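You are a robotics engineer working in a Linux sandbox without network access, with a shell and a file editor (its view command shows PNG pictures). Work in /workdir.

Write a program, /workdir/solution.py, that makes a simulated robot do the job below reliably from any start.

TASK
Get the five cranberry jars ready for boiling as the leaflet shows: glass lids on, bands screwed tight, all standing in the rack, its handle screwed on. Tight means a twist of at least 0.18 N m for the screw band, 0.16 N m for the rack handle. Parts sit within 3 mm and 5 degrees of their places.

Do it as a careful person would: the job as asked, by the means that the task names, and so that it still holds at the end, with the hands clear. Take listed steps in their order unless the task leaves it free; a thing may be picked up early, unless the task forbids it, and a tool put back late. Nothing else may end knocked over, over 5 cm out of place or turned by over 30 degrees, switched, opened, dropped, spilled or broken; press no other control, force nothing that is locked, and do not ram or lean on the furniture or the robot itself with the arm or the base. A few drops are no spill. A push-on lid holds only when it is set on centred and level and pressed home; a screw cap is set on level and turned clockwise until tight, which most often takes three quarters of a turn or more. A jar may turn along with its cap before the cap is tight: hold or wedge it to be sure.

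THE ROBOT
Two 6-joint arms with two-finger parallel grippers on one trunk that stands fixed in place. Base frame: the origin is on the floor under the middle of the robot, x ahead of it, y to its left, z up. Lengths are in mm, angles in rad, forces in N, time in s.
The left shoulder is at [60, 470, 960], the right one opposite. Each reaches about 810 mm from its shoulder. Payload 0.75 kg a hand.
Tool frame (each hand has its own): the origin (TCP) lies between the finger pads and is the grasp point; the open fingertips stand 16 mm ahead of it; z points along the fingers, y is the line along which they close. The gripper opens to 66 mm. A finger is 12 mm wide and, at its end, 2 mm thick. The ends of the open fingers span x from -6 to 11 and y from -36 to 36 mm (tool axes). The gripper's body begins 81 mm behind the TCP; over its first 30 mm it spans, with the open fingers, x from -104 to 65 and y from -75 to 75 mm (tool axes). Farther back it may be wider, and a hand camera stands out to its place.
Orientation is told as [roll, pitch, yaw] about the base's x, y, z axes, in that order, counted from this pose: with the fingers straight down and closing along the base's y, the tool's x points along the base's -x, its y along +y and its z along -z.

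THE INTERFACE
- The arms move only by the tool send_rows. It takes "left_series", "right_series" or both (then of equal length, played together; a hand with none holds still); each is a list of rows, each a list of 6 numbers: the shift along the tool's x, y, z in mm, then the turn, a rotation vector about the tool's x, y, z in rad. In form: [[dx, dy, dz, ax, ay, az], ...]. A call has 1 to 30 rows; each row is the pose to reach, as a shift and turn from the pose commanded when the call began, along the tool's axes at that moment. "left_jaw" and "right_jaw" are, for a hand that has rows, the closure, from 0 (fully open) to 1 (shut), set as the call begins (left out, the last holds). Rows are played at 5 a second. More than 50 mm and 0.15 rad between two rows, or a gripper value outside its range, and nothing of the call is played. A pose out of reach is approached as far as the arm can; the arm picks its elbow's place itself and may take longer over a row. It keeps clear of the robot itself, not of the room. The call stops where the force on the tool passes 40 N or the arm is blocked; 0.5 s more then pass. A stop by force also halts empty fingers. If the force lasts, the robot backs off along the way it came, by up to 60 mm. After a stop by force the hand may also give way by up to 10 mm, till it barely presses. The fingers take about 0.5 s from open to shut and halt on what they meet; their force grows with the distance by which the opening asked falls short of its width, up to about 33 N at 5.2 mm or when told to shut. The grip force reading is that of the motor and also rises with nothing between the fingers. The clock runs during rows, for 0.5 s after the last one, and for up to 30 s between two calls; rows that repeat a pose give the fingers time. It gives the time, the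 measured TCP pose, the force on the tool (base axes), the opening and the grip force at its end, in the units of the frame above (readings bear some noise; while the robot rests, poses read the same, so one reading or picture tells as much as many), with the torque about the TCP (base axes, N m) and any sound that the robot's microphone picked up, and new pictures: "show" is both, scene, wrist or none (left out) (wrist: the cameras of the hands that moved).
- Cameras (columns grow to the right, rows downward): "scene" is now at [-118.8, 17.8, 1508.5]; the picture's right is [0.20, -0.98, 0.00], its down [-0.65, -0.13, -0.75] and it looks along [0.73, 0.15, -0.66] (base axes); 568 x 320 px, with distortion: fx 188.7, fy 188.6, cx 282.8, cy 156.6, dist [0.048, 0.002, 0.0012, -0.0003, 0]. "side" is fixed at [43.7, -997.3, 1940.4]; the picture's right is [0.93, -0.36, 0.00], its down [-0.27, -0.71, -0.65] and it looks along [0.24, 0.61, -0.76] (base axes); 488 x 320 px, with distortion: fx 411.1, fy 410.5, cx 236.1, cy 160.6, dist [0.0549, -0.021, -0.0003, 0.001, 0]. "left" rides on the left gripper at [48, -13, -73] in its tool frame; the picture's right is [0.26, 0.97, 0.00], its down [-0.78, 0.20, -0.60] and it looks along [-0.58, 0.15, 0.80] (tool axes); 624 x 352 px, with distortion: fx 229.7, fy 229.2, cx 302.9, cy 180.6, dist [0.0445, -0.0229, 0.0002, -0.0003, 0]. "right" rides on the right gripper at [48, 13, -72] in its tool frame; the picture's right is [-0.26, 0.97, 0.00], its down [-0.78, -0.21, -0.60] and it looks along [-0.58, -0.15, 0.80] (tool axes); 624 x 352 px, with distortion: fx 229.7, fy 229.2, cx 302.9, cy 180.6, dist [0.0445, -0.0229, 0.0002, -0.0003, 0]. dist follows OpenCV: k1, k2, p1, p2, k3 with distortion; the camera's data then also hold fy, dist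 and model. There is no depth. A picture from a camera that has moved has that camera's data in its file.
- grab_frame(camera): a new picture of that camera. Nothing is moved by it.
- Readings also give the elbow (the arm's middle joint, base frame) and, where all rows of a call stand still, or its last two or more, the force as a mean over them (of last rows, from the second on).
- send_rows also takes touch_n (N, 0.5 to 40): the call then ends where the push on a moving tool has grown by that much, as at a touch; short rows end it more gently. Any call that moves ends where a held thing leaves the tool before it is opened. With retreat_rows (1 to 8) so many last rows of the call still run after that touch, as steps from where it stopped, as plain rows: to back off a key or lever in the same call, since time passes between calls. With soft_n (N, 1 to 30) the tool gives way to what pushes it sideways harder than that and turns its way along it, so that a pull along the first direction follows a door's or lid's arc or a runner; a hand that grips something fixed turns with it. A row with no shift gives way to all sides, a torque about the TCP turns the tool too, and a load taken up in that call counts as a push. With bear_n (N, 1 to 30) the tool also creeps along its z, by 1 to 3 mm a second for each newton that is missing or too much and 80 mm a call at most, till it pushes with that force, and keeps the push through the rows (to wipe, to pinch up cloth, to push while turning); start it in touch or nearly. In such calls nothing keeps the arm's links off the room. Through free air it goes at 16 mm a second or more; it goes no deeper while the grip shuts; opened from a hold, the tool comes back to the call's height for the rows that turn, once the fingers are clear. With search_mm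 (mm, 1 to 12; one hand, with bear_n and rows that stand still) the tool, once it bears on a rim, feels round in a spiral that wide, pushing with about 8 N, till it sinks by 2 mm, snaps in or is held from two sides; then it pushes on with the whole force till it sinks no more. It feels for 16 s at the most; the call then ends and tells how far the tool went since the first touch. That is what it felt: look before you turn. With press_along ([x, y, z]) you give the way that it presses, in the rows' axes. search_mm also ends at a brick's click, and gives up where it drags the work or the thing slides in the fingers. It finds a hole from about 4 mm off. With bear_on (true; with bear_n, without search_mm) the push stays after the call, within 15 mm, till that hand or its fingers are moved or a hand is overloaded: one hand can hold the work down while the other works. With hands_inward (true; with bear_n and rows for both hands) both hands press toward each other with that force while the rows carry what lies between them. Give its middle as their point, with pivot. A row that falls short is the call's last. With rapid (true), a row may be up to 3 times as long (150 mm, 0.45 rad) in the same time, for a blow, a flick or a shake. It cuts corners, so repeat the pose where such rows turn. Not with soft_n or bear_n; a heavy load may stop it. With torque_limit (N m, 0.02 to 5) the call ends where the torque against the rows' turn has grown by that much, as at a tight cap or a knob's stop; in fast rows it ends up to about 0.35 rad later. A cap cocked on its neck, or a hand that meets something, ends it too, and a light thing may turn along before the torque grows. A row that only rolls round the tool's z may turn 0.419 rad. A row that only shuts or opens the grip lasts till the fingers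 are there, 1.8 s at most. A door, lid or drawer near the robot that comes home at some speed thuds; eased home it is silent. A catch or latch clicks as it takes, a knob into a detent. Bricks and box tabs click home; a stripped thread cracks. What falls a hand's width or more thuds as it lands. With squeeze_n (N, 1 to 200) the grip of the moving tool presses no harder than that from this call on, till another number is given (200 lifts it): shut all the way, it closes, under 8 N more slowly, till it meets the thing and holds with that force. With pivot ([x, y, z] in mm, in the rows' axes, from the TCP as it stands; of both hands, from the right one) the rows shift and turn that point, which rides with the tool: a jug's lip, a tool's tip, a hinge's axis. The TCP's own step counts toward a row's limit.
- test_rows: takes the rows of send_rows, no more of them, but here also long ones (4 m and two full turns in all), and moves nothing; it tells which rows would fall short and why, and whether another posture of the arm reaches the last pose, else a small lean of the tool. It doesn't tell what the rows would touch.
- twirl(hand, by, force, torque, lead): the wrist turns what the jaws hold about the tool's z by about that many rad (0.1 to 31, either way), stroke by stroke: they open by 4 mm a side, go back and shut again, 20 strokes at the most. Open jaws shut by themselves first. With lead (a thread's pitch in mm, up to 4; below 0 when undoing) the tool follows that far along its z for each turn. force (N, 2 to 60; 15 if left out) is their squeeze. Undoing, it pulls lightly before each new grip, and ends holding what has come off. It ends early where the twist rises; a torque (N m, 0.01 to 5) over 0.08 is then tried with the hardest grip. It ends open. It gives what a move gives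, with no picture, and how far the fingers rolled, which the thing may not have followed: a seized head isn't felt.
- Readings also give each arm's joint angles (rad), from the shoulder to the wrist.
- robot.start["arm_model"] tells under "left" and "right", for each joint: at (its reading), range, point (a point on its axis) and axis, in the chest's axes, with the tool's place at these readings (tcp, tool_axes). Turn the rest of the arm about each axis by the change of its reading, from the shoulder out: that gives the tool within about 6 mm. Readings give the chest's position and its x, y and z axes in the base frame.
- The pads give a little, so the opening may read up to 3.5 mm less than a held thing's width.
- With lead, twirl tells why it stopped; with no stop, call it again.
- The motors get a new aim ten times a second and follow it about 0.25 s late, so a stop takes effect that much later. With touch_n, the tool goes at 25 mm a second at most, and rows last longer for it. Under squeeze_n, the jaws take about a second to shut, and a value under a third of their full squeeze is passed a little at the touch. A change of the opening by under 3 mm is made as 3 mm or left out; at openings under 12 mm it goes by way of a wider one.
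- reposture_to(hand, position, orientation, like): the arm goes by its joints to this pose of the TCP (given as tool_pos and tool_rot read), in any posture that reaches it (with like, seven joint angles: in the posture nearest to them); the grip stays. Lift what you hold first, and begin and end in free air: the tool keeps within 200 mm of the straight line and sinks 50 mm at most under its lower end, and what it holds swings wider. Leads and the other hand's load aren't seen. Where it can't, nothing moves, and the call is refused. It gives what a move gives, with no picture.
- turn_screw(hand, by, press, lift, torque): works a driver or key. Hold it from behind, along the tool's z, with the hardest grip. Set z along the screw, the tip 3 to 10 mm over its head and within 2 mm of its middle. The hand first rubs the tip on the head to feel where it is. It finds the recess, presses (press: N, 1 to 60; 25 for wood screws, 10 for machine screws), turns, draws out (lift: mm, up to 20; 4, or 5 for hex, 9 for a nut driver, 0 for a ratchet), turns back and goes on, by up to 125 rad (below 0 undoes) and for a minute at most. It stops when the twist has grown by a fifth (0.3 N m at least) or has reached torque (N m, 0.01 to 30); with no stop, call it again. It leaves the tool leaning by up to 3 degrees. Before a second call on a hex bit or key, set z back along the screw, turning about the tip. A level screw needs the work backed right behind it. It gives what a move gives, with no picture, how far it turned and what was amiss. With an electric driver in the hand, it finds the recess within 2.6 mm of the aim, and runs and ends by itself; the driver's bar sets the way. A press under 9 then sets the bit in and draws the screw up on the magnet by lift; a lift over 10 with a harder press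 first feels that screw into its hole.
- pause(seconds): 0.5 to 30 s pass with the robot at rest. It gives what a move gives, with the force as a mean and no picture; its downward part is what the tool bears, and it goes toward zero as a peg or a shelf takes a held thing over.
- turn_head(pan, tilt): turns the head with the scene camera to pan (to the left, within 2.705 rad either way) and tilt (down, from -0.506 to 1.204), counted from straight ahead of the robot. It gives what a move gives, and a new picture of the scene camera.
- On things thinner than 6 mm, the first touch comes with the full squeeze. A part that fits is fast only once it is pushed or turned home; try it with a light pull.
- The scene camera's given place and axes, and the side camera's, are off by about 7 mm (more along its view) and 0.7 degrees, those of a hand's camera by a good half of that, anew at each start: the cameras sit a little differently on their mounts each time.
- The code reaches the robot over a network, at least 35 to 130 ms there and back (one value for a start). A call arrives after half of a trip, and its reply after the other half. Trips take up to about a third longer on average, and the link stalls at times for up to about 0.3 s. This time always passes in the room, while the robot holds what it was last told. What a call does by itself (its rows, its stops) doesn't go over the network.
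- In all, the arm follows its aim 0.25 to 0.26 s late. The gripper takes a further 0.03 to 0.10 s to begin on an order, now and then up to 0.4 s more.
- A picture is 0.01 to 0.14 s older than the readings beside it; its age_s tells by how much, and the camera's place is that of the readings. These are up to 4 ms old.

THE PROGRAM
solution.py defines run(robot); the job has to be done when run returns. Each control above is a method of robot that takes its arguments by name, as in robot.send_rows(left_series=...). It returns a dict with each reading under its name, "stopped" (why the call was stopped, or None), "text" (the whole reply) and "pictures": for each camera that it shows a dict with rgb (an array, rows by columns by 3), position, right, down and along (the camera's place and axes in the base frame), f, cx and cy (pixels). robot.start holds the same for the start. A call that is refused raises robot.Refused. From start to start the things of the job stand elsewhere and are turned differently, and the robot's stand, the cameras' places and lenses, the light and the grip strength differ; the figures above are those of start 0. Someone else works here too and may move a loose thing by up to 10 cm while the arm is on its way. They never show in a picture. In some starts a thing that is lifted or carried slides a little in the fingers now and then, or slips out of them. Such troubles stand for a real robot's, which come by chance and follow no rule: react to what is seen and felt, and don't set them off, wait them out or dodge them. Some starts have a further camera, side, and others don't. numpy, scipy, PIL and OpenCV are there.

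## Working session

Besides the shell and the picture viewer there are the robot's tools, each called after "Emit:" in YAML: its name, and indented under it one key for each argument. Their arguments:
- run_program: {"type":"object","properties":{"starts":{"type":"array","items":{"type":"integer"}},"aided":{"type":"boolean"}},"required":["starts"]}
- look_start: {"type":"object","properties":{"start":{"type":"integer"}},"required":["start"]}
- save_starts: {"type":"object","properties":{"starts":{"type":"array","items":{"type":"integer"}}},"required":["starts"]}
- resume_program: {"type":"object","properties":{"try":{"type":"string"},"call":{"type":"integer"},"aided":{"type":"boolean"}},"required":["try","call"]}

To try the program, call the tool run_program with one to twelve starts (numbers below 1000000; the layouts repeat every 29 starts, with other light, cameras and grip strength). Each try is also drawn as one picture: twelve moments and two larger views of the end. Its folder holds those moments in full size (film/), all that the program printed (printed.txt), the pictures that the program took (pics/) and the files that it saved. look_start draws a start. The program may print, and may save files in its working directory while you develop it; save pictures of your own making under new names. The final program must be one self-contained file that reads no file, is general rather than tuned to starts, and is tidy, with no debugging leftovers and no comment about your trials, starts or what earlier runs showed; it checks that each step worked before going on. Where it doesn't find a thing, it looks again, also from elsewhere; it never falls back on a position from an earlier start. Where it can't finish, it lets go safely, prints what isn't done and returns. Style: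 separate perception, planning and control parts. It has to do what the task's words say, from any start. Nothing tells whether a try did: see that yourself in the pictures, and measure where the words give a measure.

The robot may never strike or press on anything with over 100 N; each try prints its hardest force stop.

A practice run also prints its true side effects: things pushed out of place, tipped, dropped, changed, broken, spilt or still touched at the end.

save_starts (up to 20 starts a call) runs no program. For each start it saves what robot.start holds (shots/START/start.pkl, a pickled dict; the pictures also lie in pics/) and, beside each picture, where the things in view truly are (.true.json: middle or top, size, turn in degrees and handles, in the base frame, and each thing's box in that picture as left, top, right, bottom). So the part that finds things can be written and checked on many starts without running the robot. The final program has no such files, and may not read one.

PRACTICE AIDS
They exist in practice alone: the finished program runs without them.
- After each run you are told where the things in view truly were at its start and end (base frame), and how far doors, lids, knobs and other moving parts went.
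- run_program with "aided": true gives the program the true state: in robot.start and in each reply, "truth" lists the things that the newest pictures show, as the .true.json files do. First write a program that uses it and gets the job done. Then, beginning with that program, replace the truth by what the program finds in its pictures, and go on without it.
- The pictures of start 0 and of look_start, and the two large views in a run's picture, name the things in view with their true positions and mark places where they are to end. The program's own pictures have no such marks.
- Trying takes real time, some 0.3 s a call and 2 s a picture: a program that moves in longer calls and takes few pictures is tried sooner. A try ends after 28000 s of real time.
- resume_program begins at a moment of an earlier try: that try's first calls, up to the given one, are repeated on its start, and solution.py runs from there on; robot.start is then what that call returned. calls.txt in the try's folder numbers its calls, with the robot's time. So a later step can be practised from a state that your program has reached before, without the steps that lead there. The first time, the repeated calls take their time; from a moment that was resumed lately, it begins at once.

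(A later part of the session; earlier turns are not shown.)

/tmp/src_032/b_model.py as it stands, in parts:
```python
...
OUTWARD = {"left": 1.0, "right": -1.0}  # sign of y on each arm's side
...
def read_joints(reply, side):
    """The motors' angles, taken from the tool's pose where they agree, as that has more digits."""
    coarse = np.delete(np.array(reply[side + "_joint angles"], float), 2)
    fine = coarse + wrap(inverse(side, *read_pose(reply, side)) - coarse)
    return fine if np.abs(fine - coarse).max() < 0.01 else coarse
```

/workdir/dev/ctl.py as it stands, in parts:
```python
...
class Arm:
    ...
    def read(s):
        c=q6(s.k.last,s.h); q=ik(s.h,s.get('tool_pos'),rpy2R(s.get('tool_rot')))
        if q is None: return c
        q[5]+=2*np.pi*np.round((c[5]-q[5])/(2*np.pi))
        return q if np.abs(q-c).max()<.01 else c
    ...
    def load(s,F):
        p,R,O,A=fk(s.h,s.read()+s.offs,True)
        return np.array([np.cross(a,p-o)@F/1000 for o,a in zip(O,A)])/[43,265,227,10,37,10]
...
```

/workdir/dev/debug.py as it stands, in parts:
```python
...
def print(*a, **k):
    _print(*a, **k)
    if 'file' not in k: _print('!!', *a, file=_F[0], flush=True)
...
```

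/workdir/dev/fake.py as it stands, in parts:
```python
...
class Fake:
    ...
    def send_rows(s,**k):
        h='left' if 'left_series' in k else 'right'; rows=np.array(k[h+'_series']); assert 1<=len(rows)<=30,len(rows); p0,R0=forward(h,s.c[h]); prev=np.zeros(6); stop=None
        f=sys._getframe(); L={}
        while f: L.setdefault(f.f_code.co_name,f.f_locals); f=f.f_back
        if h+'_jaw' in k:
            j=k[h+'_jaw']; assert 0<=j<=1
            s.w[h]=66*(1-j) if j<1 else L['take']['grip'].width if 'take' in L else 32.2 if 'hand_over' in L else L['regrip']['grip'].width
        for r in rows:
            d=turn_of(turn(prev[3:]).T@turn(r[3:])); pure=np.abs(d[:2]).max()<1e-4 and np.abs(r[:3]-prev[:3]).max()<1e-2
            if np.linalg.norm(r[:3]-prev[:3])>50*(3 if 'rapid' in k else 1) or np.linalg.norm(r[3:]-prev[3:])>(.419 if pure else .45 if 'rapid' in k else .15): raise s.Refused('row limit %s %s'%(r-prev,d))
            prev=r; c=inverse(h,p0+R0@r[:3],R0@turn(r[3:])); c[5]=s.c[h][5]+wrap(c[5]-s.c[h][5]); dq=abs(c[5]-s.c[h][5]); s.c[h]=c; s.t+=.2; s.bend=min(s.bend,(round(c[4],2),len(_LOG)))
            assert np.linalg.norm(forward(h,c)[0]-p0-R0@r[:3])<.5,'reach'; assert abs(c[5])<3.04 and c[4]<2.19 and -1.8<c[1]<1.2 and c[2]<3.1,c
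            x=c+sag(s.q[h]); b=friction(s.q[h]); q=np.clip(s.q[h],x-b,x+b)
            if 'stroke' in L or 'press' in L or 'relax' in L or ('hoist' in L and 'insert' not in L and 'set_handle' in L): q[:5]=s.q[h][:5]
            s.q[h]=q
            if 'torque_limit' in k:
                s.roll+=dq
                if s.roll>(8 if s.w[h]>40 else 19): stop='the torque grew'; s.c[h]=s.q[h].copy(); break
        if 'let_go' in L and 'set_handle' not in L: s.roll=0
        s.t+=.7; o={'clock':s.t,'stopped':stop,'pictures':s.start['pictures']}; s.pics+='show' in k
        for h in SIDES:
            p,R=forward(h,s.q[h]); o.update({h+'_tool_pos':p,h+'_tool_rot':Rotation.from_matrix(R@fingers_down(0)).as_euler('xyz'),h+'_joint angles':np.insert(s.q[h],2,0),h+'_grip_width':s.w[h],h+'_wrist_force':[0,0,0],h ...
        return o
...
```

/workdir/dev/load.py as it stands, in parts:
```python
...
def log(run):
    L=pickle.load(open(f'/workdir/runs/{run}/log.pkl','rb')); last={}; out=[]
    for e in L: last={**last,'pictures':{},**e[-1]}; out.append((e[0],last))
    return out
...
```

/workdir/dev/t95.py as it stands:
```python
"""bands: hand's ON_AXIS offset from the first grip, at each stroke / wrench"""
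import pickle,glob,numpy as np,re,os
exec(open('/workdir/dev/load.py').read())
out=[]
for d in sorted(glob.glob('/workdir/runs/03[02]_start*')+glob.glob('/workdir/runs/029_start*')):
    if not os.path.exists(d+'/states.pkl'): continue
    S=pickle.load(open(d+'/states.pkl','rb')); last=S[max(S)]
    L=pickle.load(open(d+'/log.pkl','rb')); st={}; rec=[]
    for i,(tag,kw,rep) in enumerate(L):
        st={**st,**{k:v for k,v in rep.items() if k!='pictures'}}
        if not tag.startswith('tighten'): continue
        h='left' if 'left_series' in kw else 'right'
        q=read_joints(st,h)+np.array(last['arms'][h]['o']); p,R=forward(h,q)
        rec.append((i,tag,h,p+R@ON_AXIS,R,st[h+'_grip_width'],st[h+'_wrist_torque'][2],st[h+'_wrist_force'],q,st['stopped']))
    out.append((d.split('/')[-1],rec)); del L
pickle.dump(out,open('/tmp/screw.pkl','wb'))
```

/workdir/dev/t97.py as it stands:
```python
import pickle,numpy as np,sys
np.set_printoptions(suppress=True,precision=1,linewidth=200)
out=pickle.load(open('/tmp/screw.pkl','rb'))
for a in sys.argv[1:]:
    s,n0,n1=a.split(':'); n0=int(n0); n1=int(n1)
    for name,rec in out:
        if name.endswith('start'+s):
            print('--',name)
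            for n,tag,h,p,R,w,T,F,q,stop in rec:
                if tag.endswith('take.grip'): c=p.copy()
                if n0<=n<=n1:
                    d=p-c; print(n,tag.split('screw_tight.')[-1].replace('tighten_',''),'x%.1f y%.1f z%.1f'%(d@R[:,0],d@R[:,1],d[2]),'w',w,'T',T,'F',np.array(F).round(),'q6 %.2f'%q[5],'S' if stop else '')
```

```bash
cd /workdir && awk '/STEP.*tighten_band/{f=1} f{print; n++} n>45{exit}' /tmp/fake_trace.txt | sed -E 's/ t[0-9]+\([0-9]+\) / /; s/ +/ /g' | cut -c1-150
```

```text
STEP 188 tighten_band 1
189 l tighten_band.look n20 tip [337.6 48.8 863.9] z(-0.002 0.004) q6 1.88 F [0 0 0] Tz 0.0 w 66.0 
190 l tighten_band.look n11 tip [323.6 73.3 865.1] z(0.001 0.000) q6 2.87 F [0 0 0] Tz 0.0 w 66.0 PIC 
 part 1 band [323.1 73. 811. ] ax(0.000 0.000) m0.90 rel [0. 0. 0.] 
191 l tighten_band.take.move n6 tip [324.1 70.3 814.1] z(0.001 0.000) q6 2.87 F [0 0 0] Tz 0.0 w 66.0 
192 l tighten_band.take.lower n5 tip [324.1 70.3 809. ] z(-0.001 0.003) q6 2.87 F [0 0 0] Tz 0.0 w 66.0 
 lower off [ 0.1 0.1 -0. ]
193 l tighten_band.take.grip n3 tip [324.1 70.3 809. ] z(-0.001 0.003) q6 2.87 F [0 0 0] Tz 0.0 w 54.2 
194 l tighten_band.screw_tight.stroke.press n2 tip [324.1 70.3 809. ] z(-0.001 0.003) q6 2.87 F [0 0 0] Tz 0.0 w 54.2 
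195 l tighten_band.screw_tight.stroke.press n2 tip [324.1 70.3 809. ] z(-0.001 0.003) q6 2.87 F [0 0 0] Tz 0.0 w 54.2 
196 l tighten_band.screw_tight.stroke.roll n11 tip [320.4 76.8 809. ] z(-0.001 0.003) q6 0.13 F [0 0 0] Tz 0.0 w 54.2 
197 l tighten_band.screw_tight.stroke.press n2 tip [320.4 76.8 809. ] z(-0.001 0.003) q6 0.13 F [0 0 0] Tz 0.0 w 54.2 
198 l tighten_band.screw_tight.stroke.press n2 tip [320.4 76.8 809. ] z(-0.001 0.003) q6 0.13 F [0 0 0] Tz 0.0 w 54.2 
199 l tighten_band.screw_tight.stroke.roll n10 tip [326.5 72.8 809. ] z(-0.001 0.003) q6 -2.45 F [0 0 0] Tz 0.0 w 54.2 
200 l tighten_band.screw_tight.stroke.relax n2 tip [326.5 72.8 809. ] z(-0.001 0.003) q6 -2.45 F [0 0 0] Tz 0.0 w 54.2 
 stroke False
201 l tighten_band.screw_tight.regrip.grip n2 tip [326.5 72.8 809. ] z(-0.001 0.003) q6 -2.45 F [0 0 0] Tz 0.0 w 66.0 
202 l tighten_band.screw_tight.regrip.wind_back.roll n7 tip [320.2 76.6 809. ] z(-0.001 0.003) q6 0.22 F [0 0 0] Tz 0.0 w 66.0 
203 l tighten_band.screw_tight.regrip.wind_back.roll n7 tip [324.2 70.4 809. ] z(-0.001 0.003) q6 2.90 F [0 0 0] Tz 0.0 w 66.0 
204 l tighten_band.screw_tight.regrip.grip n3 tip [324.2 70.4 809. ] z(-0.001 0.003) q6 2.90 F [0 0 0] Tz 0.0 w 54.2 
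205 l tighten_band.screw_tight.stroke.press n2 tip [324.2 70.4 809. ] z(-0.001 0.003) q6 2.90 F [0 0 0] Tz 0.0 w 54.2 
206 l tighten_band.screw_tight.stroke.press n2 tip [324.2 70.4 809. ] z(-0.001 0.003) q6 2.90 F [0 0 0] Tz 0.0 w 54.2 
207 l tighten_band.screw_tight.stroke.roll n11 tip [320.3 76.7 809. ] z(-0.001 0.003) q6 0.16 F [0 0 0] Tz 0.0 w 54.2 STOP the torque grew
208 l tighten_band.screw_tight.stroke.relax n2 tip [320.3 76.7 809. ] z(-0.001 0.003) q6 0.16 F [0 0 0] Tz 0.0 w 54.2 
 stroke True
209 l tighten_band.screw_tight.wrench.press n2 tip [320.3 76.7 809. ] z(-0.001 0.003) q6 0.16 F [0 0 0] Tz 0.0 w 54.2 
210 l tighten_band.screw_tight.wrench.press n2 tip [320.3 76.7 809. ] z(-0.001 0.003) q6 0.16 F [0 0 0] Tz 0.0 w 54.2 
211 l tighten_band.screw_tight.wrench.roll n14 tip [306.1 98.5 770.6] z(-0.058 0.089) q6 0.11 F [0 0 0] Tz 0.0 w 54.2 STOP the torque grew
212 l tighten_band.screw_tight.wrench.press n2 tip [306.1 98.5 770.6] z(-0.058 0.089) q6 0.11 F [0 0 0] Tz 0.0 w 54.2 
213 l tighten_band.screw_tight.wrench.press n2 tip [306.1 98.5 770.6] z(-0.058 0.089) q6 0.11 F [0 0 0] Tz 0.0 w 54.2 
214 l tighten_band.screw_tight.wrench.relax n2 tip [306.1 98.5 770.6] z(-0.058 0.089) q6 0.11 F [0 0 0] Tz 0.0 w 54.2 
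 wrench False
215 l tighten_band.screw_tight.regrip.grip n2 tip [306.1 98.5 770.6] z(-0.058 0.089) q6 0.11 F [0 0 0] Tz 0.0 w 66.0 
216 l tighten_band.screw_tight.regrip.hoist n3 tip [305.3 99.7 811.2] z(-0.052 0.079) q6 0.11 F [0 0 0] Tz 0.0 w 66.0 
217 l tighten_band.screw_tight.regrip.trim n2 tip [321.2 75.3 809.9] z(0.022 -0.034) q6 0.11 F [0 0 0] Tz 0.0 w 66.0 
218 l tighten_band.screw_tight.regrip.grip n3 tip [321.2 75.3 809.9] z(0.022 -0.034) q6 0.11 F [0 0 0] Tz 0.0 w 54.2 
219 l tighten_band.screw_tight.stroke.press n2 tip [321.2 75.3 809.9] z(0.022 -0.034) q6 0.11 F [0 0 0] Tz 0.0 w 54.2 
220 l tighten_band.screw_tight.stroke.press n2 tip [321.2 75.3 809.9] z(0.022 -0.034) q6 0.11 F [0 0 0] Tz 0.0 w 54.2 
221 l tighten_band.screw_tight.stroke.roll n10 tip [322. 75.8 809.9] z(0.022 -0.034) q6 -0.14 F [0 0 0] Tz 0.0 w 54.2 STOP the torque grew
222 l tighten_band.screw_tight.stroke.relax n2 tip [322. 75.8 809.9] z(0.022 -0.034) q6 -0.14 F [0 0 0] Tz 0.0 w 54.2 
 stroke True
223 l tighten_band.screw_tight.wrench.press n2 tip [322. 75.8 809.9] z(0.022 -0.034) q6 -0.14 F [0 0 0] Tz 0.0 w 54.2 
224 l tighten_band.screw_tight.wrench.press n2 tip [322. 75.8 809.9] z(0.022 -0.034) q6 -0.14 F [0 0 0] Tz 0.0 w 54.2 
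225 l tighten_band.screw_tight.wrench.roll n14 tip [306.6 99.4 770.9] z(-0.040 0.060) q6 -0.18 F [0 0 0] Tz 0.0 w 54.2 STOP the torque grew
226 l tighten_band.screw_tight.wrench.press n2 tip [306.6 99.4 770.9] z(-0.040 0.060) q6 -0.18 F [0 0 0] Tz 0.0 w 54.2 
227 l tighten_band.screw_tight.wrench.press n2 tip [306.6 99.4 770.9] z(-0.040 0.060) q6 -0.18 F [0 0 0] Tz 0.0 w 54.2 
```

```bash
cd /workdir && sed -i "s/if 'stroke' in L or 'press' in L/if 'stroke' in L or 'wrench' in L or 'press' in L/" dev/fake.py && G=0 timeout 200 python3 dev/fake.py 1 2>&1 | tail -3; tail -5 solution.py
```

```text
1 bbbbbjjjjjlllllr Done: five closed jars stand in the rack, and its handle is on.
   sim 849 s, calls 430, pics 85, cpu 6.4 bend (np.float64(0.56), 88) min clr (12, 0.0) max lean 0.5
            ok = arm.roll(0.3, 0.03, torque_limit=limit)
            _note('EXP limit', side, limit, ok, 'push', f, 'T', arm.twist, 'dq %.2f dz %.1f' % (abs(arm.readings[5] - q), arm.point(ON_AXIS)[2] - z))
            arm.relax()
        job.let_go(arm)
Job.work = _work
```

Emit:
run_program:
  starts: [89,116,129,111]

```text
start 89: the program ran to its end; ended at 805 s after 543 calls; force stops 0; side effects: none; picture: runs/033_start89/film.png
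truly, at the start (base frame, mm): preserving rack middle [495.0, 70.0, 756.0], turned -89.0 degrees; cranberry jar middle [623.0, 325.0, 785.0], turned -90.0 degrees; glass sealing lid middle [623.0, -139.0, 757.0], turned -90.0 degrees; cranberry jar middle [623.0, 239.0, 785.0], turned -90.0 degrees; glass sealing lid middle [551.0, -325.0, 757.0], turned -93.0 degrees; cranberry jar middle [535.0, 411.0, 785.0], turned -90.0 degrees; glass sealing lid middle [646.0, -297.0, 757.0], turned -47.0 degrees; cranberry jar middle [535.0, 325.0, 785.0], turned -90.0 degrees; glass sealing lid middle [535.0, -139.0, 757.0], turned -90.0 degrees; cranberry jar middle [535.0, 239.0, 785.0], turned -90.0 degrees; glass sealing lid middle [553.0, -251.0, 757.0], turned 42.0 degrees; screw band middle [433.0, 381.0, 761.0], turned -163.0 degrees; screw band middle [447.0, 239.0, 761.0], turned -90.0 degrees; screw band middle [447.0, -139.0, 761.0], turned -90.0 degrees; screw band middle [447.0, -225.0, 761.0], turned -90.0 degrees; screw band middle [447.0, -311.0, 761.0], turned -90.0 degrees
truly, at the end (base frame, mm): preserving rack middle [305.0, 2.0, 756.0], turned -88.0 degrees; cranberry jar middle [623.0, 325.0, 785.0], turned -90.0 degrees; glass sealing lid middle [623.0, -139.0, 757.0], turned -90.0 degrees; cranberry jar middle [623.0, 239.0, 785.0], turned -90.0 degrees; glass sealing lid middle [551.0, -325.0, 757.0], turned -93.0 degrees; cranberry jar middle [535.0, 411.0, 785.0], turned -90.0 degrees; glass sealing lid middle [646.0, -297.0, 757.0], turned -47.0 degrees; cranberry jar middle [535.0, 325.0, 785.0], turned -90.0 degrees; glass sealing lid middle [249.0, -43.0, 817.0], turned 95.0 degrees; cranberry jar middle [249.0, -44.0, 783.0], turned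 30.0 degrees; glass sealing lid middle [553.0, -251.0, 757.0], turned 42.0 degrees; screw band middle [433.0, 381.0, 761.0], turned -163.0 degrees; screw band middle [447.0, 239.0, 761.0], turned -90.0 degrees; screw band middle [249.0, -44.0, 816.0], turned -13.0 degrees; screw band middle [447.0, -225.0, 761.0], turned -90.0 degrees; screw band middle [447.0, -311.0, 761.0], turned -90.0 degrees
Once more, as the thread does not come tight
Once more, as the thread does not come tight
Once more, as the thread does not come tight
Not done: 4 jars to stand in the rack, 4 lids to put on, 4 bands to put on, 4 bands to screw tight, 1 handle to screw on

start 116: the program ran to its end; ended at 493 s after 327 calls; force stops 0; side effects: none; picture: runs/033_start116/film.png
truly, at the start (base frame, mm): preserving rack middle [563.0, 93.0, 756.0], turned -86.0 degrees; cranberry jar middle [623.0, 375.0, 785.0], turned -90.0 degrees; glass sealing lid middle [623.0, -89.0, 757.0], turned -90.0 degrees; cranberry jar middle [623.0, 289.0, 785.0], turned -90.0 degrees; glass sealing lid middle [623.0, -175.0, 757.0], turned -90.0 degrees; cranberry jar middle [535.0, 461.0, 785.0], turned -90.0 degrees; glass sealing lid middle [623.0, -261.0, 757.0], turned -90.0 degrees; cranberry jar middle [535.0, 375.0, 785.0], turned -90.0 degrees; glass sealing lid middle [547.0, -131.0, 757.0], turned -156.0 degrees; cranberry jar middle [535.0, 289.0, 785.0], turned -90.0 degrees; glass sealing lid middle [517.0, -243.0, 757.0], turned 75.0 degrees; screw band middle [435.0, 423.0, 761.0], turned 34.0 degrees; screw band middle [447.0, 289.0, 761.0], turned -90.0 degrees; screw band middle [447.0, -89.0, 761.0], turned -90.0 degrees; screw band middle [447.0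, -175.0, 761.0], turned -90.0 degrees; screw band middle [447.0, -261.0, 761.0], turned -90.0 degrees
truly, at the end (base frame, mm): preserving rack middle [304.0, 1.0, 756.0], turned -85.0 degrees; cranberry jar middle [623.0, 375.0, 785.0], turned -90.0 degrees; glass sealing lid middle [623.0, -89.0, 757.0], turned -90.0 degrees; cranberry jar middle [623.0, 289.0, 785.0], turned -90.0 degrees; glass sealing lid middle [623.0, -175.0, 757.0], turned -90.0 degrees; cranberry jar middle [535.0, 461.0, 785.0], turned -90.0 degrees; glass sealing lid middle [623.0, -261.0, 757.0], turned -90.0 degrees; cranberry jar middle [535.0, 375.0, 785.0], turned -90.0 degrees; glass sealing lid middle [250.0, -46.0, 817.0], turned -21.0 degrees; cranberry jar middle [251.0, -46.0, 783.0], turned -21.0 degrees; glass sealing lid middle [517.0, -243.0, 757.0], turned 75.0 degrees; screw band middle [435.0, 423.0, 761.0], turned 34.0 degrees; screw band middle [447.0, 289.0, 761.0], turned -90.0 degrees; screw band middle [251.0, -46.0, 816.0], turned -65.0 degrees; screw band middle [447.0, -175.0, 761.0], turned -90.0 degrees; screw band middle [447.0, -261.0, 761.0], turned -90.0 degrees
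Once more, as the thread does not come tight
Not done: 4 jars to stand in the rack, 4 lids to put on, 4 bands to put on, 4 bands to screw tight, 1 handle to screw on

start 129: the program ran to its end; ended at 448 s after 288 calls; force stops 0; side effects: none; picture: runs/033_start129/film.png
truly, at the start (base frame, mm): preserving rack middle [555.0, 74.0, 756.0], turned -88.0 degrees; cranberry jar middle [623.0, 375.0, 785.0], turned -90.0 degrees; glass sealing lid middle [639.0, -92.0, 757.0], turned 107.0 degrees; cranberry jar middle [623.0, 289.0, 785.0], turned -90.0 degrees; glass sealing lid middle [623.0, -175.0, 757.0], turned -90.0 degrees; cranberry jar middle [535.0, 461.0, 785.0], turned -90.0 degrees; glass sealing lid middle [645.0, -249.0, 757.0], turned 42.0 degrees; cranberry jar middle [469.0, 367.0, 785.0], turned 31.0 degrees; glass sealing lid middle [535.0, -89.0, 757.0], turned -90.0 degrees; cranberry jar middle [535.0, 289.0, 785.0], turned -90.0 degrees; glass sealing lid middle [517.0, -195.0, 757.0], turned -90.0 degrees; screw band middle [322.0, 389.0, 755.0], turned 135.0 degrees; screw band middle [447.0, 289.0, 761.0], turned -90.0 degrees; screw band middle [447.0, -89.0, 761.0], turned -90.0 degrees; screw band middle [447.0, -175.0, 761.0], turned -90.0 degrees; screw band middle [468.0, -261.0, 761.0], turned 91.0 degrees
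truly, at the end (base frame, mm): preserving rack middle [305.0, -6.0, 756.0], turned -85.0 degrees; cranberry jar middle [623.0, 375.0, 785.0], turned -90.0 degrees; glass sealing lid middle [640.0, -95.0, 757.0], turned 108.0 degrees; cranberry jar middle [623.0, 289.0, 785.0], turned -90.0 degrees; glass sealing lid middle [627.0, -178.0, 757.0], turned -88.0 degrees; cranberry jar middle [535.0, 461.0, 785.0], turned -90.0 degrees; glass sealing lid middle [651.0, -252.0, 757.0], turned 44.0 degrees; cranberry jar middle [469.0, 367.0, 785.0], turned 31.0 degrees; glass sealing lid middle [254.0, -53.0, 817.0], turned 137.0 degrees; cranberry jar middle [253.0, -53.0, 783.0], turned 59.0 degrees; glass sealing lid middle [521.0, -201.0, 757.0], turned -88.0 degrees; screw band middle [322.0, 389.0, 755.0], turned 135.0 degrees; screw band middle [447.0, 289.0, 761.0], turned -90.0 degrees; screw band middle [253.0, -53.0, 816.0], turned 31.0 degrees; screw band middle [451.0, -183.0, 761.0], turned -88.0 degrees; screw band middle [474.0, -269.0, 761.0], turned 93.0 degrees
Not done: 4 jars to stand in the rack, 4 lids to put on, 4 bands to put on, 4 bands to screw tight, 1 handle to screw on

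start 111: the program ran to its end; ended at 380 s after 230 calls; force stops 0; side effects: none; picture: runs/033_start111/film.png
truly, at the start (base frame, mm): preserving rack middle [528.0, 89.0, 756.0], turned -3.0 degrees; cranberry jar middle [613.0, 398.0, 785.0], turned -74.0 degrees; glass sealing lid middle [623.0, -89.0, 757.0], turned -90.0 degrees; cranberry jar middle [636.0, 286.0, 785.0], turned 17.0 degrees; glass sealing lid middle [623.0, -175.0, 757.0], turned -90.0 degrees; cranberry jar middle [535.0, 461.0, 785.0], turned -90.0 degrees; glass sealing lid middle [623.0, -261.0, 757.0], turned -90.0 degrees; cranberry jar middle [535.0, 375.0, 785.0], turned -90.0 degrees; glass sealing lid middle [533.0, -74.0, 757.0], turned -84.0 degrees; cranberry jar middle [535.0, 289.0, 785.0], turned -90.0 degrees; glass sealing lid middle [546.0, -216.0, 757.0], turned 153.0 degrees; screw band middle [447.0, 375.0, 761.0], turned -90.0 degrees; screw band middle [447.0, 289.0, 761.0], turned -90.0 degrees; screw band middle [447.0, -89.0, 761.0], turned -90.0 degrees; screw band middle [447.0, -175.0, 761.0], turned -90.0 degrees; screw band middle [447.0, -261.0, 761.0], turned -90.0 degrees
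truly, at the end (base frame, mm): preserving rack middle [307.0, 5.0, 756.0], turned -9.0 degrees; cranberry jar middle [613.0, 398.0, 785.0], turned -74.0 degrees; glass sealing lid middle [623.0, -89.0, 757.0], turned -90.0 degrees; cranberry jar middle [636.0, 286.0, 785.0], turned 17.0 degrees; glass sealing lid middle [623.0, -175.0, 757.0], turned -90.0 degrees; cranberry jar middle [535.0, 461.0, 785.0], turned -90.0 degrees; glass sealing lid middle [623.0, -261.0, 757.0], turned -90.0 degrees; cranberry jar middle [535.0, 375.0, 785.0], turned -90.0 degrees; glass sealing lid middle [257.0, -46.0, 817.0], turned -140.0 degrees; cranberry jar middle [258.0, -46.0, 783.0], turned 152.0 degrees; glass sealing lid middle [546.0, -216.0, 757.0], turned 153.0 degrees; screw band middle [448.0, 373.0, 761.0], turned -90.0 degrees; screw band middle [447.0, 289.0, 761.0], turned -90.0 degrees; screw band middle [258.0, -46.0, 816.0], turned 110.0 degrees; screw band middle [447.0, -175.0, 761.0], turned -90.0 degrees; screw band middle [447.0, -261.0, 761.0], turned -90.0 degrees
Not done: 4 jars to stand in the rack, 4 lids to put on, 4 bands to put on, 4 bands to screw tight, 1 handle to screw on
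```

```bash
cd /workdir && for s in 89 116 129 111; do echo == $s; grep "EXP\|!!\|STEP.*tighten" runs/033_start$s/trace.txt; done; sed -i "s#glob.glob('/workdir/runs/03\[02\]_start\*')+glob.glob('/workdir/runs/029_start\*')#sum((glob.glob('/workdir/runs/'+a+'_start*') for a in sys.argv[2:]),[])#; s#open('/tmp/screw.pkl','wb')#open(sys.argv[1],'wb')#; s#if not tag.startswith('tighten'): continue#tag=tag.replace('_work.','').replace('ready.','')\n        if not any(k in tag for k in ('tighten','wrench','regrip','press','roll','relax','take')): continue#" dev/t95.py; python3 dev/t95.py /tmp/s33.pkl 033; sed -i "s#open('/tmp/screw.pkl','rb')#open(__import__('os').environ.get('P','/tmp/screw.pkl'),'rb')#; s#^for a in#c=np.zeros(3)\nfor a in#" dev/t97.py; P=/tmp/s33.pkl python3 dev/t97.py 89:55:125 | cut -c1-100
```

```text
== 89
STEP 54 tighten_band 3
!! Once more, as the thread does not come tight
!! Once more, as the thread does not come tight
!! Once more, as the thread does not come tight
EXP wrench left 19.5 False dz -12.0
EXP wrench left 16.5 False dz -7.5
EXP wrench left 13.5 True dz -6.0
EXP wrench left 19.5 False dz -8.0
EXP wrench left 16.5 False dz -7.3
EXP wrench left 13.5 True dz -3.1
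EXP limit left 0.2 True push 14.1 T -0.07 dq 0.06 dz -3.3
EXP limit left 0.24 False push 17.1 T 0.4 dq 0.28 dz -2.0
EXP limit left 0.28 False push 13.9 T 0.39 dq 0.28 dz -0.2
EXP wrench right 19.5 False dz -12.9
EXP wrench right 16.5 False dz -5.7
EXP wrench right 13.5 False dz -1.0
EXP wrench right 19.5 False dz -7.1
EXP wrench right 16.5 True dz -1.8
EXP wrench right 13.5 False dz -0.3
EXP limit right 0.2 False push 13.8 T 0.22 dq 0.29 dz -1.0
EXP limit right 0.24 False push 14.3 T 0.17 dq 0.29 dz -0.3
EXP limit right 0.28 False push 12.7 T 0.28 dq 0.29 dz -6.5
!! Not done: 4 jars to stand in the rack, 4 lids to put on, 4 bands to put on, 4 bands to screw tight, 1 handle to screw on
== 116
STEP 54 tighten_band 3
!! Once more, as the thread does not come tight
EXP wrench left 19.5 False dz -9.7
EXP wrench left 16.5 False dz -6.0
EXP wrench left 13.5 True dz -0.0
EXP wrench left 19.5 True dz -4.2
EXP wrench left 16.5 True dz -0.3
EXP wrench left 13.5 True dz -0.4
EXP limit left 0.2 False push 14.0 T 0.27 dq 0.29 dz -0.1
EXP limit left 0.24 True push 15.1 T -0.08 dq 0.04 dz 0.1
EXP limit left 0.28 True push 15.5 T -0.1 dq 0.05 dz -0.0
EXP wrench right 19.5 False dz -6.3
EXP wrench right 16.5 True dz -1.7
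EXP wrench right 13.5 True dz -0.1
EXP wrench right 19.5 True dz -2.6
EXP wrench right 16.5 True dz -0.4
EXP wrench right 13.5 True dz -0.8
EXP limit right 0.2 False push 16.4 T 0.21 dq 0.29 dz -0.8
EXP limit right 0.24 False push 15.3 T 0.25 dq 0.29 dz -0.7
EXP limit right 0.28 False push 18.2 T 0.36 dq 0.28 dz -1.9
!! Not done: 4 jars to stand in the rack, 4 lids to put on, 4 bands to put on, 4 bands to screw tight, 1 handle to screw on
== 129
STEP 58 tighten_band 3
EXP wrench left 19.5 False dz -7.5
EXP wrench left 16.5 False dz -4.6
EXP wrench left 13.5 False dz -6.2
EXP wrench left 19.5 True dz -4.4
EXP wrench left 16.5 True dz 0.0
EXP wrench left 13.5 False dz 0.4
EXP limit left 0.2 True push 16.6 T -0.02 dq 0.01 dz 0.1
EXP limit left 0.24 True push 12.9 T -0.07 dq 0.05 dz 0.2
EXP limit left 0.28 True push 13.2 T -0.04 dq 0.16 dz 0.1
EXP wrench right 19.5 False dz -7.2
EXP wrench right 16.5 False dz -6.9
EXP wrench right 13.5 False dz -2.3
EXP wrench right 19.5 False dz -7.7
EXP wrench right 16.5 False dz -6.3
EXP wrench right 13.5 True dz -1.5
EXP limit right 0.2 True push 18.5 T -0.05 dq 0.03 dz 0.0
EXP limit right 0.24 True push 16.2 T -0.03 dq 0.05 dz -0.1
EXP limit right 0.28 True push 16.2 T -0.06 dq 0.26 dz -0.9
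!! Not done: 4 jars to stand in the rack, 4 lids to put on, 4 bands to put on, 4 bands to screw tight, 1 handle to screw on
== 111
STEP 57 tighten_band 3
EXP wrench left 19.5 True dz -1.2
EXP wrench left 16.5 True dz -4.7
EXP wrench left 13.5 False dz -5.9
EXP wrench left 19.5 True dz 1.1
EXP wrench left 16.5 True dz -2.1
EXP wrench left 13.5 False dz -0.1
EXP limit left 0.2 True push 18.3 T -0.07 dq 0.01 dz -0.0
EXP limit left 0.24 True push 15.2 T -0.04 dq 0.05 dz 0.1
EXP limit left 0.28 True push 18.0 T -0.04 dq 0.07 dz 0.0
EXP wrench right 19.5 False dz -12.2
EXP wrench right 16.5 True dz -1.1
EXP wrench right 13.5 True dz -0.1
EXP wrench right 19.5 True dz 0.0
EXP wrench right 16.5 True dz -0.3
EXP wrench right 13.5 True dz -0.0
EXP limit right 0.2 True push 14.1 T 0.01 dq 0.01 dz 0.2
EXP limit right 0.24 True push 17.3 T -0.04 dq 0.02 dz 0.2
EXP limit right 0.28 True push 15.5 T -0.03 dq 0.05 dz -0.0
!! Not done: 4 jars to stand in the rack, 4 lids to put on, 4 bands to put on, 4 bands to screw tight, 1 handle to screw on
-- 033_start89
55 band.look x-197.5 y-91.7 z110.0 w 65.8 T -0.03 F [ 2.  6. -1.] q6 -1.98 
56 band.look x-53.5 y-213.3 z108.8 w 65.8 T -0.08 F [ 2.  6. -2.] q6 -2.87 
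57 band.take.move x-48.5 y-214.6 z60.6 w 65.8 T 0.04 F [1. 0. 2.] q6 -2.88 
58 band.take.lower x-48.8 y-215.1 z54.2 w 65.8 T 0.02 F [1. 0. 1.] q6 -2.87 
59 band.take.grip x0.0 y0.0 z0.0 w 55.3 T 0.03 F [ 0. -1.  2.] q6 -2.87 
60 stroke.press x-0.3 y0.0 z-1.0 w 55.6 T -0.09 F [ 1. -0. 13.] q6 -2.87 
61 stroke.roll x0.9 y0.6 z-3.2 w 55.3 T 0.13 F [ 2.  3. 12.] q6 -0.13 
62 stroke.roll x-0.5 y-0.6 z-6.4 w 55.3 T 0.04 F [ 3.  5. 10.] q6 2.42 
63 stroke.relax x-0.5 y-0.6 z-6.4 w 55.3 T 0.02 F [ 0. -0. -0.] q6 2.42 
64 regrip.grip x-0.8 y-0.7 z-6.2 w 66.1 T 0.04 F [-1. -2. -1.] q6 2.42 
65 regrip.wind_back.roll x1.5 y-1.0 z-6.1 w 66.1 T -0.03 F [ 1.  2. -0.] q6 -0.24 
66 regrip.wind_back.roll x0.6 y0.1 z-6.0 w 66.1 T -0.02 F [ 0. -0. -0.] q6 -2.94 
67 regrip.hoist x0.2 y1.7 z6.7 w 66.1 T 0.02 F [ 0.  2. -2.] q6 -2.95 
68 regrip.lower x1.5 y-0.4 z2.8 w 66.1 T 0.05 F [-0. -2.  1.] q6 -2.95 
69 regrip.grip x1.5 y-0.4 z2.8 w 54.9 T 0.04 F [ 1. -2.  3.] q6 -2.95 
70 stroke.press x1.6 y-0.4 z2.1 w 54.9 T 0.03 F [ 2.  0. 11.] q6 -2.94 
71 stroke.press x0.6 y-0.4 z-3.0 w 53.9 T 0.03 F [ 2.  4. 12.] q6 -2.95 
72 stroke.roll x1.8 y0.4 z-6.4 w 53.9 T 0.22 F [2. 2. 9.] q6 -0.21 
73 stroke.relax x1.7 y0.4 z-6.5 w 53.9 T 0.06 F [-2. -3.  0.] q6 -0.20 
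74 regrip.grip x1.5 y0.4 z-6.4 w 65.8 T 0.03 F [-0. -2. -0.] q6 -0.20 
75 regrip.hoist x-0.8 y-0.9 z9.9 w 65.8 T 0.01 F [ 2.  4. -2.] q6 -0.20 
76 regrip.lower x-1.9 y0.1 z1.9 w 65.8 T -0.03 F [-1. -0.  2.] q6 -0.20 
77 regrip.trim x-0.4 y-0.4 z0.8 w 65.8 T 0.03 F [-2. -2.  1.] q6 -0.20 
78 regrip.grip x-0.5 y0.3 z0.8 w 53.9 T -0.03 F [ 0. -2.  4.] q6 -0.19 
79 wrench.press x0.1 y0.3 z-2.9 w 53.9 T 0.06 F [ 1.  3. 10.] q6 -0.20 
80 wrench.press x3.0 y0.3 z-11.3 w 52.8 T 0.0 F [ 2.  4. 16.] q6 -0.20 
81 wrench.relax x2.9 y0.3 z-11.4 w 52.8 T 0.06 F [-2. -2.  0.] q6 -0.20 
82 regrip.grip x3.4 y0.2 z-11.2 w 65.8 T 0.0 F [-1. -2. -1.] q6 -0.20 
83 regrip.hoist x3.3 y0.9 z6.4 w 65.8 T -0.01 F [ 1.  1. -2.] q6 -0.20 
84 regrip.lower x1.1 y-0.1 z0.6 w 65.8 T 0.02 F [-2. -3.  1.] q6 -0.20 
85 regrip.grip x1.0 y0.2 z0.7 w 53.9 T 0.05 F [-1. -3.  4.] q6 -0.20 
86 stroke.press x1.1 y0.2 z0.6 w 53.9 T -0.02 F [ 0.  0. 14.] q6 -0.20 
87 stroke.roll x0.2 y0.0 z-0.5 w 53.9 T -0.09 F [1. 3. 1.] q6 0.34 S
88 stroke.relax x0.5 y0.1 z-0.4 w 53.9 T -0.02 F [ 2.  2. -3.] q6 0.33 
89 wrench.press x1.3 y-0.2 z-0.7 w 53.9 T 0.01 F [ 1.  3. 13.] q6 0.33 
90 wrench.press x1.4 y-0.4 z-1.9 w 53.9 T 0.0 F [ 2.  4. 17.] q6 0.33 
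91 wrench.roll x1.7 y-0.3 z-4.6 w 53.9 T -0.12 F [1. 2. 1.] q6 0.36 S
92 wrench.press x1.9 y-0.2 z-5.1 w 53.9 T 0.05 F [ 1.  3. 14.] q6 0.35 
93 wrench.press x4.3 y-0.6 z-11.2 w 52.8 T -0.03 F [ 2.  4. 14.] q6 0.35 
94 wrench.relax x4.1 y-0.5 z-10.4 w 52.8 T -0.02 F [ 1.  1. -6.] q6 0.35 
95 regrip.grip x2.0 y0.1 z-6.7 w 65.8 T 0.03 F [-1.  2. -2.] q6 0.35 
96 regrip.wind_back.roll x1.1 y1.5 z-6.3 w 65.8 T -0.04 F [-0.  0. -2.] q6 -1.28 
97 regrip.wind_back.roll x0.6 y-0.2 z-6.1 w 65.8 T -0.01 F [ 0.  4. -3.] q6 -2.94 
98 regrip.hoist x1.0 y-0.2 z13.9 w 65.8 T 0.02 F [-0.  1. -2.] q6 -2.94 
99 regrip.lower x2.3 y-0.2 z5.9 w 65.8 T 0.02 F [-2. -2.  2.] q6 -2.95 
100 regrip.lower x2.3 y-0.3 z5.8 w 65.8 T 0.03 F [-0. -1.  2.] q6 -2.95 
101 regrip.trim x0.3 y0.1 z5.3 w 65.8 T 0.03 F [1. 0. 0.] q6 -2.95 
102 regrip.grip x0.8 y0.8 z5.6 w 54.6 T 0.04 F [3. 3. 1.] q6 -2.96 
103 stroke.press x0.8 y0.7 z5.5 w 54.6 T -0.02 F [ 2.  3. 13.] q6 -2.95 
104 stroke.roll x-0.7 y0.4 z2.6 w 53.9 T -0.09 F [-0.  0. -0.] q6 -2.36 S
105 stroke.relax x-0.8 y0.3 z2.6 w 53.9 T -0.03 F [ 0.  2. -4.] q6 -2.36 
106 wrench.press x-0.3 y-0.1 z2.1 w 53.9 T -0.05 F [ 0.  1. 14.] q6 -2.36 
107 wrench.press x-0.6 y-0.0 z0.6 w 53.9 T 0.0 F [ 1.  5. 16.] q6 -2.37 
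108 wrench.roll x-1.2 y0.5 z-1.6 w 53.9 T -0.15 F [0. 3. 2.] q6 -2.28 S
109 wrench.press x-1.3 y0.6 z-1.6 w 53.9 T -0.15 F [ 1.  2. 14.] q6 -2.29 
110 wrench.press x-2.1 y0.8 z-6.1 w 54.2 T 0.02 F [ 3.  5. 12.] q6 -2.29 
111 wrench.relax x-2.5 y0.7 z-7.1 w 53.5 T 0.01 F [-0.  2. -0.] q6 -2.29 
112 regrip.grip x-1.9 y0.8 z-4.3 w 65.5 T 0.0 F [-0.  0. -4.] q6 -2.30 
113 regrip.hoist x-0.7 y-0.0 z14.1 w 65.5 T -0.04 F [-0. -1. -3.] q6 -2.30 
114 regrip.lower x1.4 y-1.2 z3.9 w 65.5 T 0.01 F [-2. -3.  1.] q6 -2.31 
115 regrip.lower x3.1 y-2.4 z3.8 w 65.5 T -0.04 F [-1.  1.  0.] q6 -2.31 
116 regrip.trim x3.0 y-2.4 z3.7 w 65.5 T -0.05 F [-1. -1.  0.] q6 -2.31 
117 regrip.grip x2.9 y-1.9 z3.8 w 53.9 T 0.02 F [ 0. -0.  1.] q6 -2.31 
118 stroke.press x2.4 y0.4 z2.2 w 53.9 T -0.09 F [ 2. -0. 13.] q6 -2.31 
119 stroke.roll x2.7 y0.3 z-0.2 w 53.9 T -0.09 F [-1.  2. -0.] q6 -1.60 S
120 stroke.relax x2.3 y0.6 z-0.1 w 53.9 T -0.04 F [ 0.  1. -4.] q6 -1.61 
121 wrench.press x2.1 y1.1 z-0.3 w 53.9 T -0.05 F [ 1.  3. 15.] q6 -1.61 
122 wrench.press x1.9 y1.2 z-1.1 w 53.9 T 0.11 F [ 2.  4. 17.] q6 -1.61 
123 wrench.roll x2.5 y1.1 z-4.8 w 53.9 T -0.07 F [0. 3. 2.] q6 -1.50 S
124 wrench.press x2.5 y1.1 z-6.0 w 53.9 T 0.05 F [ 1.  3. 12.] q6 -1.51 
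125 wrench.press x2.1 y2.2 z-12.7 w 52.8 T 0.09 F [ 4.  7. 14.] q6 -1.51 
```

```bash
cd /workdir && python3 - <<'EOF'
import pickle,glob
for d in sorted(glob.glob('runs/01[0-3]*')):
    print(d, [f.split('/')[-1] for f in glob.glob(d+'/*') if not f.endswith(('png','pics','film'))])
import json
f=sorted(glob.glob('shots/1/**/*.true.json',recursive=True))[0]
print(open(f).read()[:900])
EOF
head -c 2500 runs/011*/printed.txt
```

```text
runs/010_start1 ['calls.txt', 'solution.py', 'trace.txt', 'printed.txt', 'log.pkl']
runs/011_start1 ['calls.txt', 'solution.py', 'trace.txt', 'printed.txt', 'log.pkl']
runs/012_start1 ['calls.txt', 'solution.py', 'trace.txt', 'printed.txt', 'log.pkl']
runs/012_start2 ['calls.txt', 'solution.py', 'trace.txt', 'printed.txt', 'log.pkl']
runs/012_start22 ['calls.txt', 'solution.py', 'trace.txt', 'printed.txt', 'log.pkl']
runs/012_start3 ['calls.txt', 'solution.py', 'trace.txt', 'printed.txt', 'log.pkl']
runs/013_start1 ['calls.txt', 'solution.py', 'trace.txt', 'printed.txt', 'log.pkl']
runs/013_start2 ['calls.txt', 'solution.py', 'trace.txt', 'printed.txt', 'log.pkl']
runs/013_start22 ['calls.txt', 'solution.py', 'trace.txt', 'printed.txt', 'log.pkl']
runs/013_start3 ['calls.txt', 'solution.py', 'trace.txt', 'printed.txt', 'log.pkl']
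{"time_s": 0.0, "things": [{"name": "preserving rack", "centre": [572.0, 94.0, 756.0], "size": [208.0, 208.0, 22.0], "yaw": -94.0, "tilt": 0, "foot_top_z": [745.0, 767.0], "box": [196, 166, 291, 244]}, {"name": "cranberry jar", "centre": [623.0, 375.0, 785.0], "size": [54.0, 54.0, 68.0], "yaw": -90.0, "tilt": 0, "foot_top_z": [751.0, 819.0], "box": [342, 236, 369, 272]}, {"name": "glass sealing lid", "centre": [623.0, -89.0, 757.0], "size": [49.0, 49.0, 13.0], "yaw": -90.0, "tilt": 0, "foot_top_z": [751.0, 764.0]}, {"name": "cranberry jar", "centre": [623.0, 289.0, 785.0], "size": [54.0, 54.0, 68.0], "yaw": -90.0, "tilt": 0, "foot_top_z": [751.0, 819.0], "box": [309, 230, 334, 267]}, {"name": "glass sealing lid", "centre": [646.0, -251.0, 757.0], "size": [49.0, 49.0, 13.0], "yaw": 96.0, "tilt": 0, "foot_top_z": [751.0, 764.0], "box": [75, 209, 85, 217]}, {"name": "cranberry jar", "centre
```

```bash
cd /workdir && cut -c1-200 runs/011_start1/trace.txt | tail -45
```

```text
      lag [ -2. -10. -11.   2.  -0.  -7.] q6 -0.800
    roll [('rack', [307.0, 4.0, 756.0], -106.0, 0), ('jar', [311.0, -66.0, 783.0], -142.0, 0), ('band', [311.0, -66.0, 816.0], -145.0, 0)]
39 roll r t193.0 (136) p [309.8 -66.2 822.2] rpy [0.01 0.03 1.45] F [-0.8, 0.6, 14.1] T [0.05, 0.08, 0.25] w 53.8 31.5 
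      lag [ -1.  -8. -11.   2.   0. -19.] q6 -0.412
    roll [('rack', [307.0, 4.0, 756.0], -106.0, 0), ('jar', [311.0, -66.0, 783.0], -142.0, 0), ('band', [311.0, -66.0, 816.0], -168.0, 0)]
41 roll r t194.8 (145) p [307.3 -66.4 821.8] rpy [-0.    0.04  1.06] F [-0.3, -0.6, 16.0] T [-0.12, 0.16, 0.36] w 53.8 31.2 
      lag [  2.  -7. -11.   6.   7. -26.] q6 -0.019
    roll [('rack', [307.0, 4.0, 756.0], -106.0, 0), ('jar', [309.0, -67.0, 783.0], -162.0, 0), ('band', [309.0, -67.0, 816.0], 170.0, 0)]
43 roll r t196.2 (152) p [306.1 -66.  821.7] rpy [-0.02  0.04  0.65] F [-2.2, -1.7, 13.9] T [0.3, 0.32, 0.38] w 53.8 31.6 
      lag [  5.  -7. -10.   5.   7. -19.] q6 0.388
    roll [('rack', [307.0, 4.0, 756.0], -106.0, 0), ('jar', [308.0, -67.0, 783.0], 175.0, 0), ('band', [308.0, -67.0, 816.0], 147.0, 0)]
45 roll r t197.7 (158) p [305.8 -65.1 821.7] rpy [-0.03  0.02  0.25] F [-0.3, 0.0, 14.7] T [0.3, 0.27, 0.41] w 53.8 31.7 
      lag [  6.  -8. -10.   5.   3. -15.] q6 0.792
    roll [('rack', [307.0, 5.0, 756.0], -106.0, 0), ('jar', [308.0, -67.0, 783.0], 152.0, 1), ('band', [308.0, -66.0, 816.0], 123.0, 1)]
47 roll r t199.1 (167) p [305.8 -64.2 821.6] rpy [-0.03  0.01 -0.14] F [-1.4, -0.1, 11.3] T [0.33, 0.08, 0.37] w 53.8 31.4 
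      lag [  7.  -6. -13.   7.   4. -21.] q6 1.186
    roll [('rack', [307.0, 4.0, 756.0], -106.0, 0), ('jar', [308.0, -66.0, 783.0], 130.0, 1), ('band', [308.0, -66.0, 816.0], 101.0, 1)]
49 roll r t200.5 (175) p [306.1 -63.2 821.4] rpy [-0.03 -0.   -0.54] F [-0.2, 2.2, 11.6] T [0.19, -0.07, 0.35] w 53.8 31.6 
      lag [  7.  -6. -12.   7.  -2. -22.] q6 1.584
    roll [('rack', [307.0, 4.0, 756.0], -106.0, 0), ('jar', [308.0, -66.0, 783.0], 107.0, 0), ('band', [309.0, -66.0, 816.0], 78.0, 0)]
51 roll r t201.9 (182) p [306.7 -63.1 820.9] rpy [-0.03 -0.01 -0.95] F [-2.1, 1.0, 12.1] T [0.27, -0.09, 0.25] w 53.8 31.1 
      lag [  7.  -4. -14.   4.  -3. -14.] q6 1.993
    roll [('rack', [307.0, 4.0, 756.0], -106.0, 0), ('jar', [309.0, -66.0, 783.0], 84.0, 0), ('band', [309.0, -66.0, 816.0], 55.0, 0)]
53 more r t203.3 (190) p [306.7 -63.2 820.8] rpy [-0.02 -0.01 -1.01] F [2.0, 4.0, 14.9] T [0.02, 0.13, 0.21] w 53.8 31.4 
      lag [  7.  -5. -11.   5.  -6. -12.] q6 2.055
    more [('rack', [307.0, 4.0, 756.0], -106.0, 0), ('jar', [309.0, -66.0, 783.0], 80.0, 0), ('band', [309.0, -66.0, 816.0], 51.0, 0)]
55 more r t204.7 (197) p [306.6 -63.3 820.8] rpy [-0.02 -0.02 -1.07] F [0.7, 2.2, 13.6] T [-0.02, 0.06, 0.23] w 53.8 31.1 
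      lag [  7.  -4. -12.   4.  -4. -10.] q6 2.117
    more [('rack', [307.0, 4.0, 756.0], -106.0, 0), ('jar', [309.0, -66.0, 783.0], 77.0, 0), ('band', [309.0, -66.0, 816.0], 47.0, 0)]
57 more r t206.2 (203) p [306.7 -63.5 820.8] rpy [-0.02 -0.02 -1.13] F [1.0, 3.9, 13.1] T [0.02, 0.06, 0.2] w 53.8 31.1 
      lag [  7.  -5. -10.   3.  -6. -14.] q6 2.173
    more [('rack', [307.0, 4.0, 756.0], -106.0, 0), ('jar', [309.0, -67.0, 783.0], 74.0, 0), ('band', [309.0, -67.0, 816.0], 44.0, 0)]
59 more r t207.6 (209) p [306.8 -63.8 820.8] rpy [-0.02 -0.02 -1.19] F [0.4, 2.1, 14.0] T [0.01, 0.07, 0.2] w 53.8 30.9 
      lag [  7.  -5. -11.   2.  -4. -12.] q6 2.234
    more [('rack', [307.0, 4.0, 756.0], -106.0, 0), ('jar', [309.0, -67.0, 783.0], 70.0, 0), ('band', [309.0, -67.0, 816.0], 41.0, 0)]
61 more r t209.0 (216) p [306.7 -63.9 820.8] rpy [-0.02 -0.02 -1.25] F [-1.3, 0.2, 14.0] T [0.1, 0.0, 0.16] w 53.8 31.3 
      lag [  7.  -5. -10.   3.  -5. -10.] q6 2.297
    more [('rack', [307.0, 4.0, 756.0], -106.0, 0), ('jar', [309.0, -67.0, 783.0], 67.0, 0), ('band', [309.0, -67.0, 816.0], 37.0, 0)]
63 unload r t210.0 (221) p [306.8 -64.  820.9] rpy [-0.02 -0.02 -1.25] F [-1.7, -2.1, 0.6] T [-0.04, -0.07, -0.02] w 53.8 30.8 
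      lag [-0. 24.  8.  0.  1.  2.] q6 2.299
64 grip r t211.1 (223) p [306.9 -63.9 821. ] rpy [-0.02 -0.02 -1.25] F [-1.2, -2.6, -0.2] T [0.0, -0.01, -0.01] w 65.8 0.1 
    open [('rack', [307.0, 4.0, 756.0], -106.0, 0), ('jar', [309.0, -67.0, 783.0], 66.0, 0), ('band', [309.0, -67.0, 816.0], 37.0, 0)]
66 move r t212.5 (227) p [307.2 -62.6 879.3] rpy [-0.02 -0.02 -1.25] F [0.1, 0.2, -3.4] T [0.05, 0.01, -0.02] w 65.8 0.1 
    left [('rack', [307.0, 4.0, 756.0], -106.0, 0), ('jar', [309.0, -67.0, 783.0], 66.0, 0), ('band', [309.0, -67.0, 816.0], 37.0, 0)]
Sat Dec 26 09:27:16 2026
```

```bash
cd /workdir && cat > dev/t102.py <<'EOF'
import pickle,numpy as np,glob
exec(open('/workdir/dev/load.py').read())
A=[];B=[]
for d in sorted(glob.glob('/workdir/runs/033_start*')+glob.glob('/workdir/runs/032_start1[0-2]*')):
    L=pickle.load(open(d+'/log.pkl','rb')); st=dict(L[0][2])
    for tag,kw,rep in L[1:]:
        h='left' if 'left_series' in kw else 'right'; new={**st,**{k:v for k,v in rep.items() if k!='pictures'}}
        if tag.endswith('wrench.roll') and 'torque_limit' not in kw:
            dc=kw[h+'_series'][-1][5]; dq=-OUTWARD[h]*(read_joints(new,h)[5]-read_joints(st,h)[5])
            A.append((dc,dq,st[h+'_wrist_torque'][2],new[h+'_wrist_torque'][2],new[h+'_wrist_force'][2],'handle' in tag))
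        if tag.endswith('wind_back.roll'):
            dc=kw[h+'_series'][-1][5]; dq=-OUTWARD[h]*(read_joints(new,h)[5]-read_joints(st,h)[5])
            B.append((dc,dq,st[h+'_wrist_torque'][2],new[h+'_wrist_torque'][2]))
        st=new
    del L
A=np.array(A,float);B=np.array(B)
for name,M in (('first',A[(A[:,2]<.1)&(A[:,5]==0)]),('later',A[(A[:,2]>.15)&(A[:,5]==0)]),('handle first',A[(A[:,2]<.1)&(A[:,5]==1)]),('wind',B[B[:,2]>.0])):
    x=M[:,0]-M[:,1]; y=M[:,3]-M[:,2]
    print(name,len(M),'dcmd %.4f dq %.4f dlag %.4f sd %.4f dT %.3f sd %.3f ratio %.1f'%(M[:,0].mean(),M[:,1].mean(),x.mean(),x.std(),y.mean(),y.std(),y.mean()/x.mean()),'corr %.2f'%np.corrcoef(x,y)[0,1])
EOF
timeout 500 python3 dev/t102.py
```

```text
first 90 dcmd 0.0449 dq 0.0272 dlag 0.0176 sd 0.0053 dT 0.319 sd 0.108 ratio 18.1 corr 0.62
later 196 dcmd 0.0173 dq 0.0174 dlag -0.0001 sd 0.0044 dT 0.007 sd 0.059 ratio -45.8 corr 0.23
handle first 8 dcmd 0.0614 dq 0.0326 dlag 0.0288 sd 0.0034 dT 0.596 sd 0.117 ratio 20.7 corr 0.12
wind 54 dcmd -2.5380 dq -2.5246 dlag -0.0133 sd 0.0066 dT -0.077 sd 0.038 ratio 5.8 corr 0.31
```

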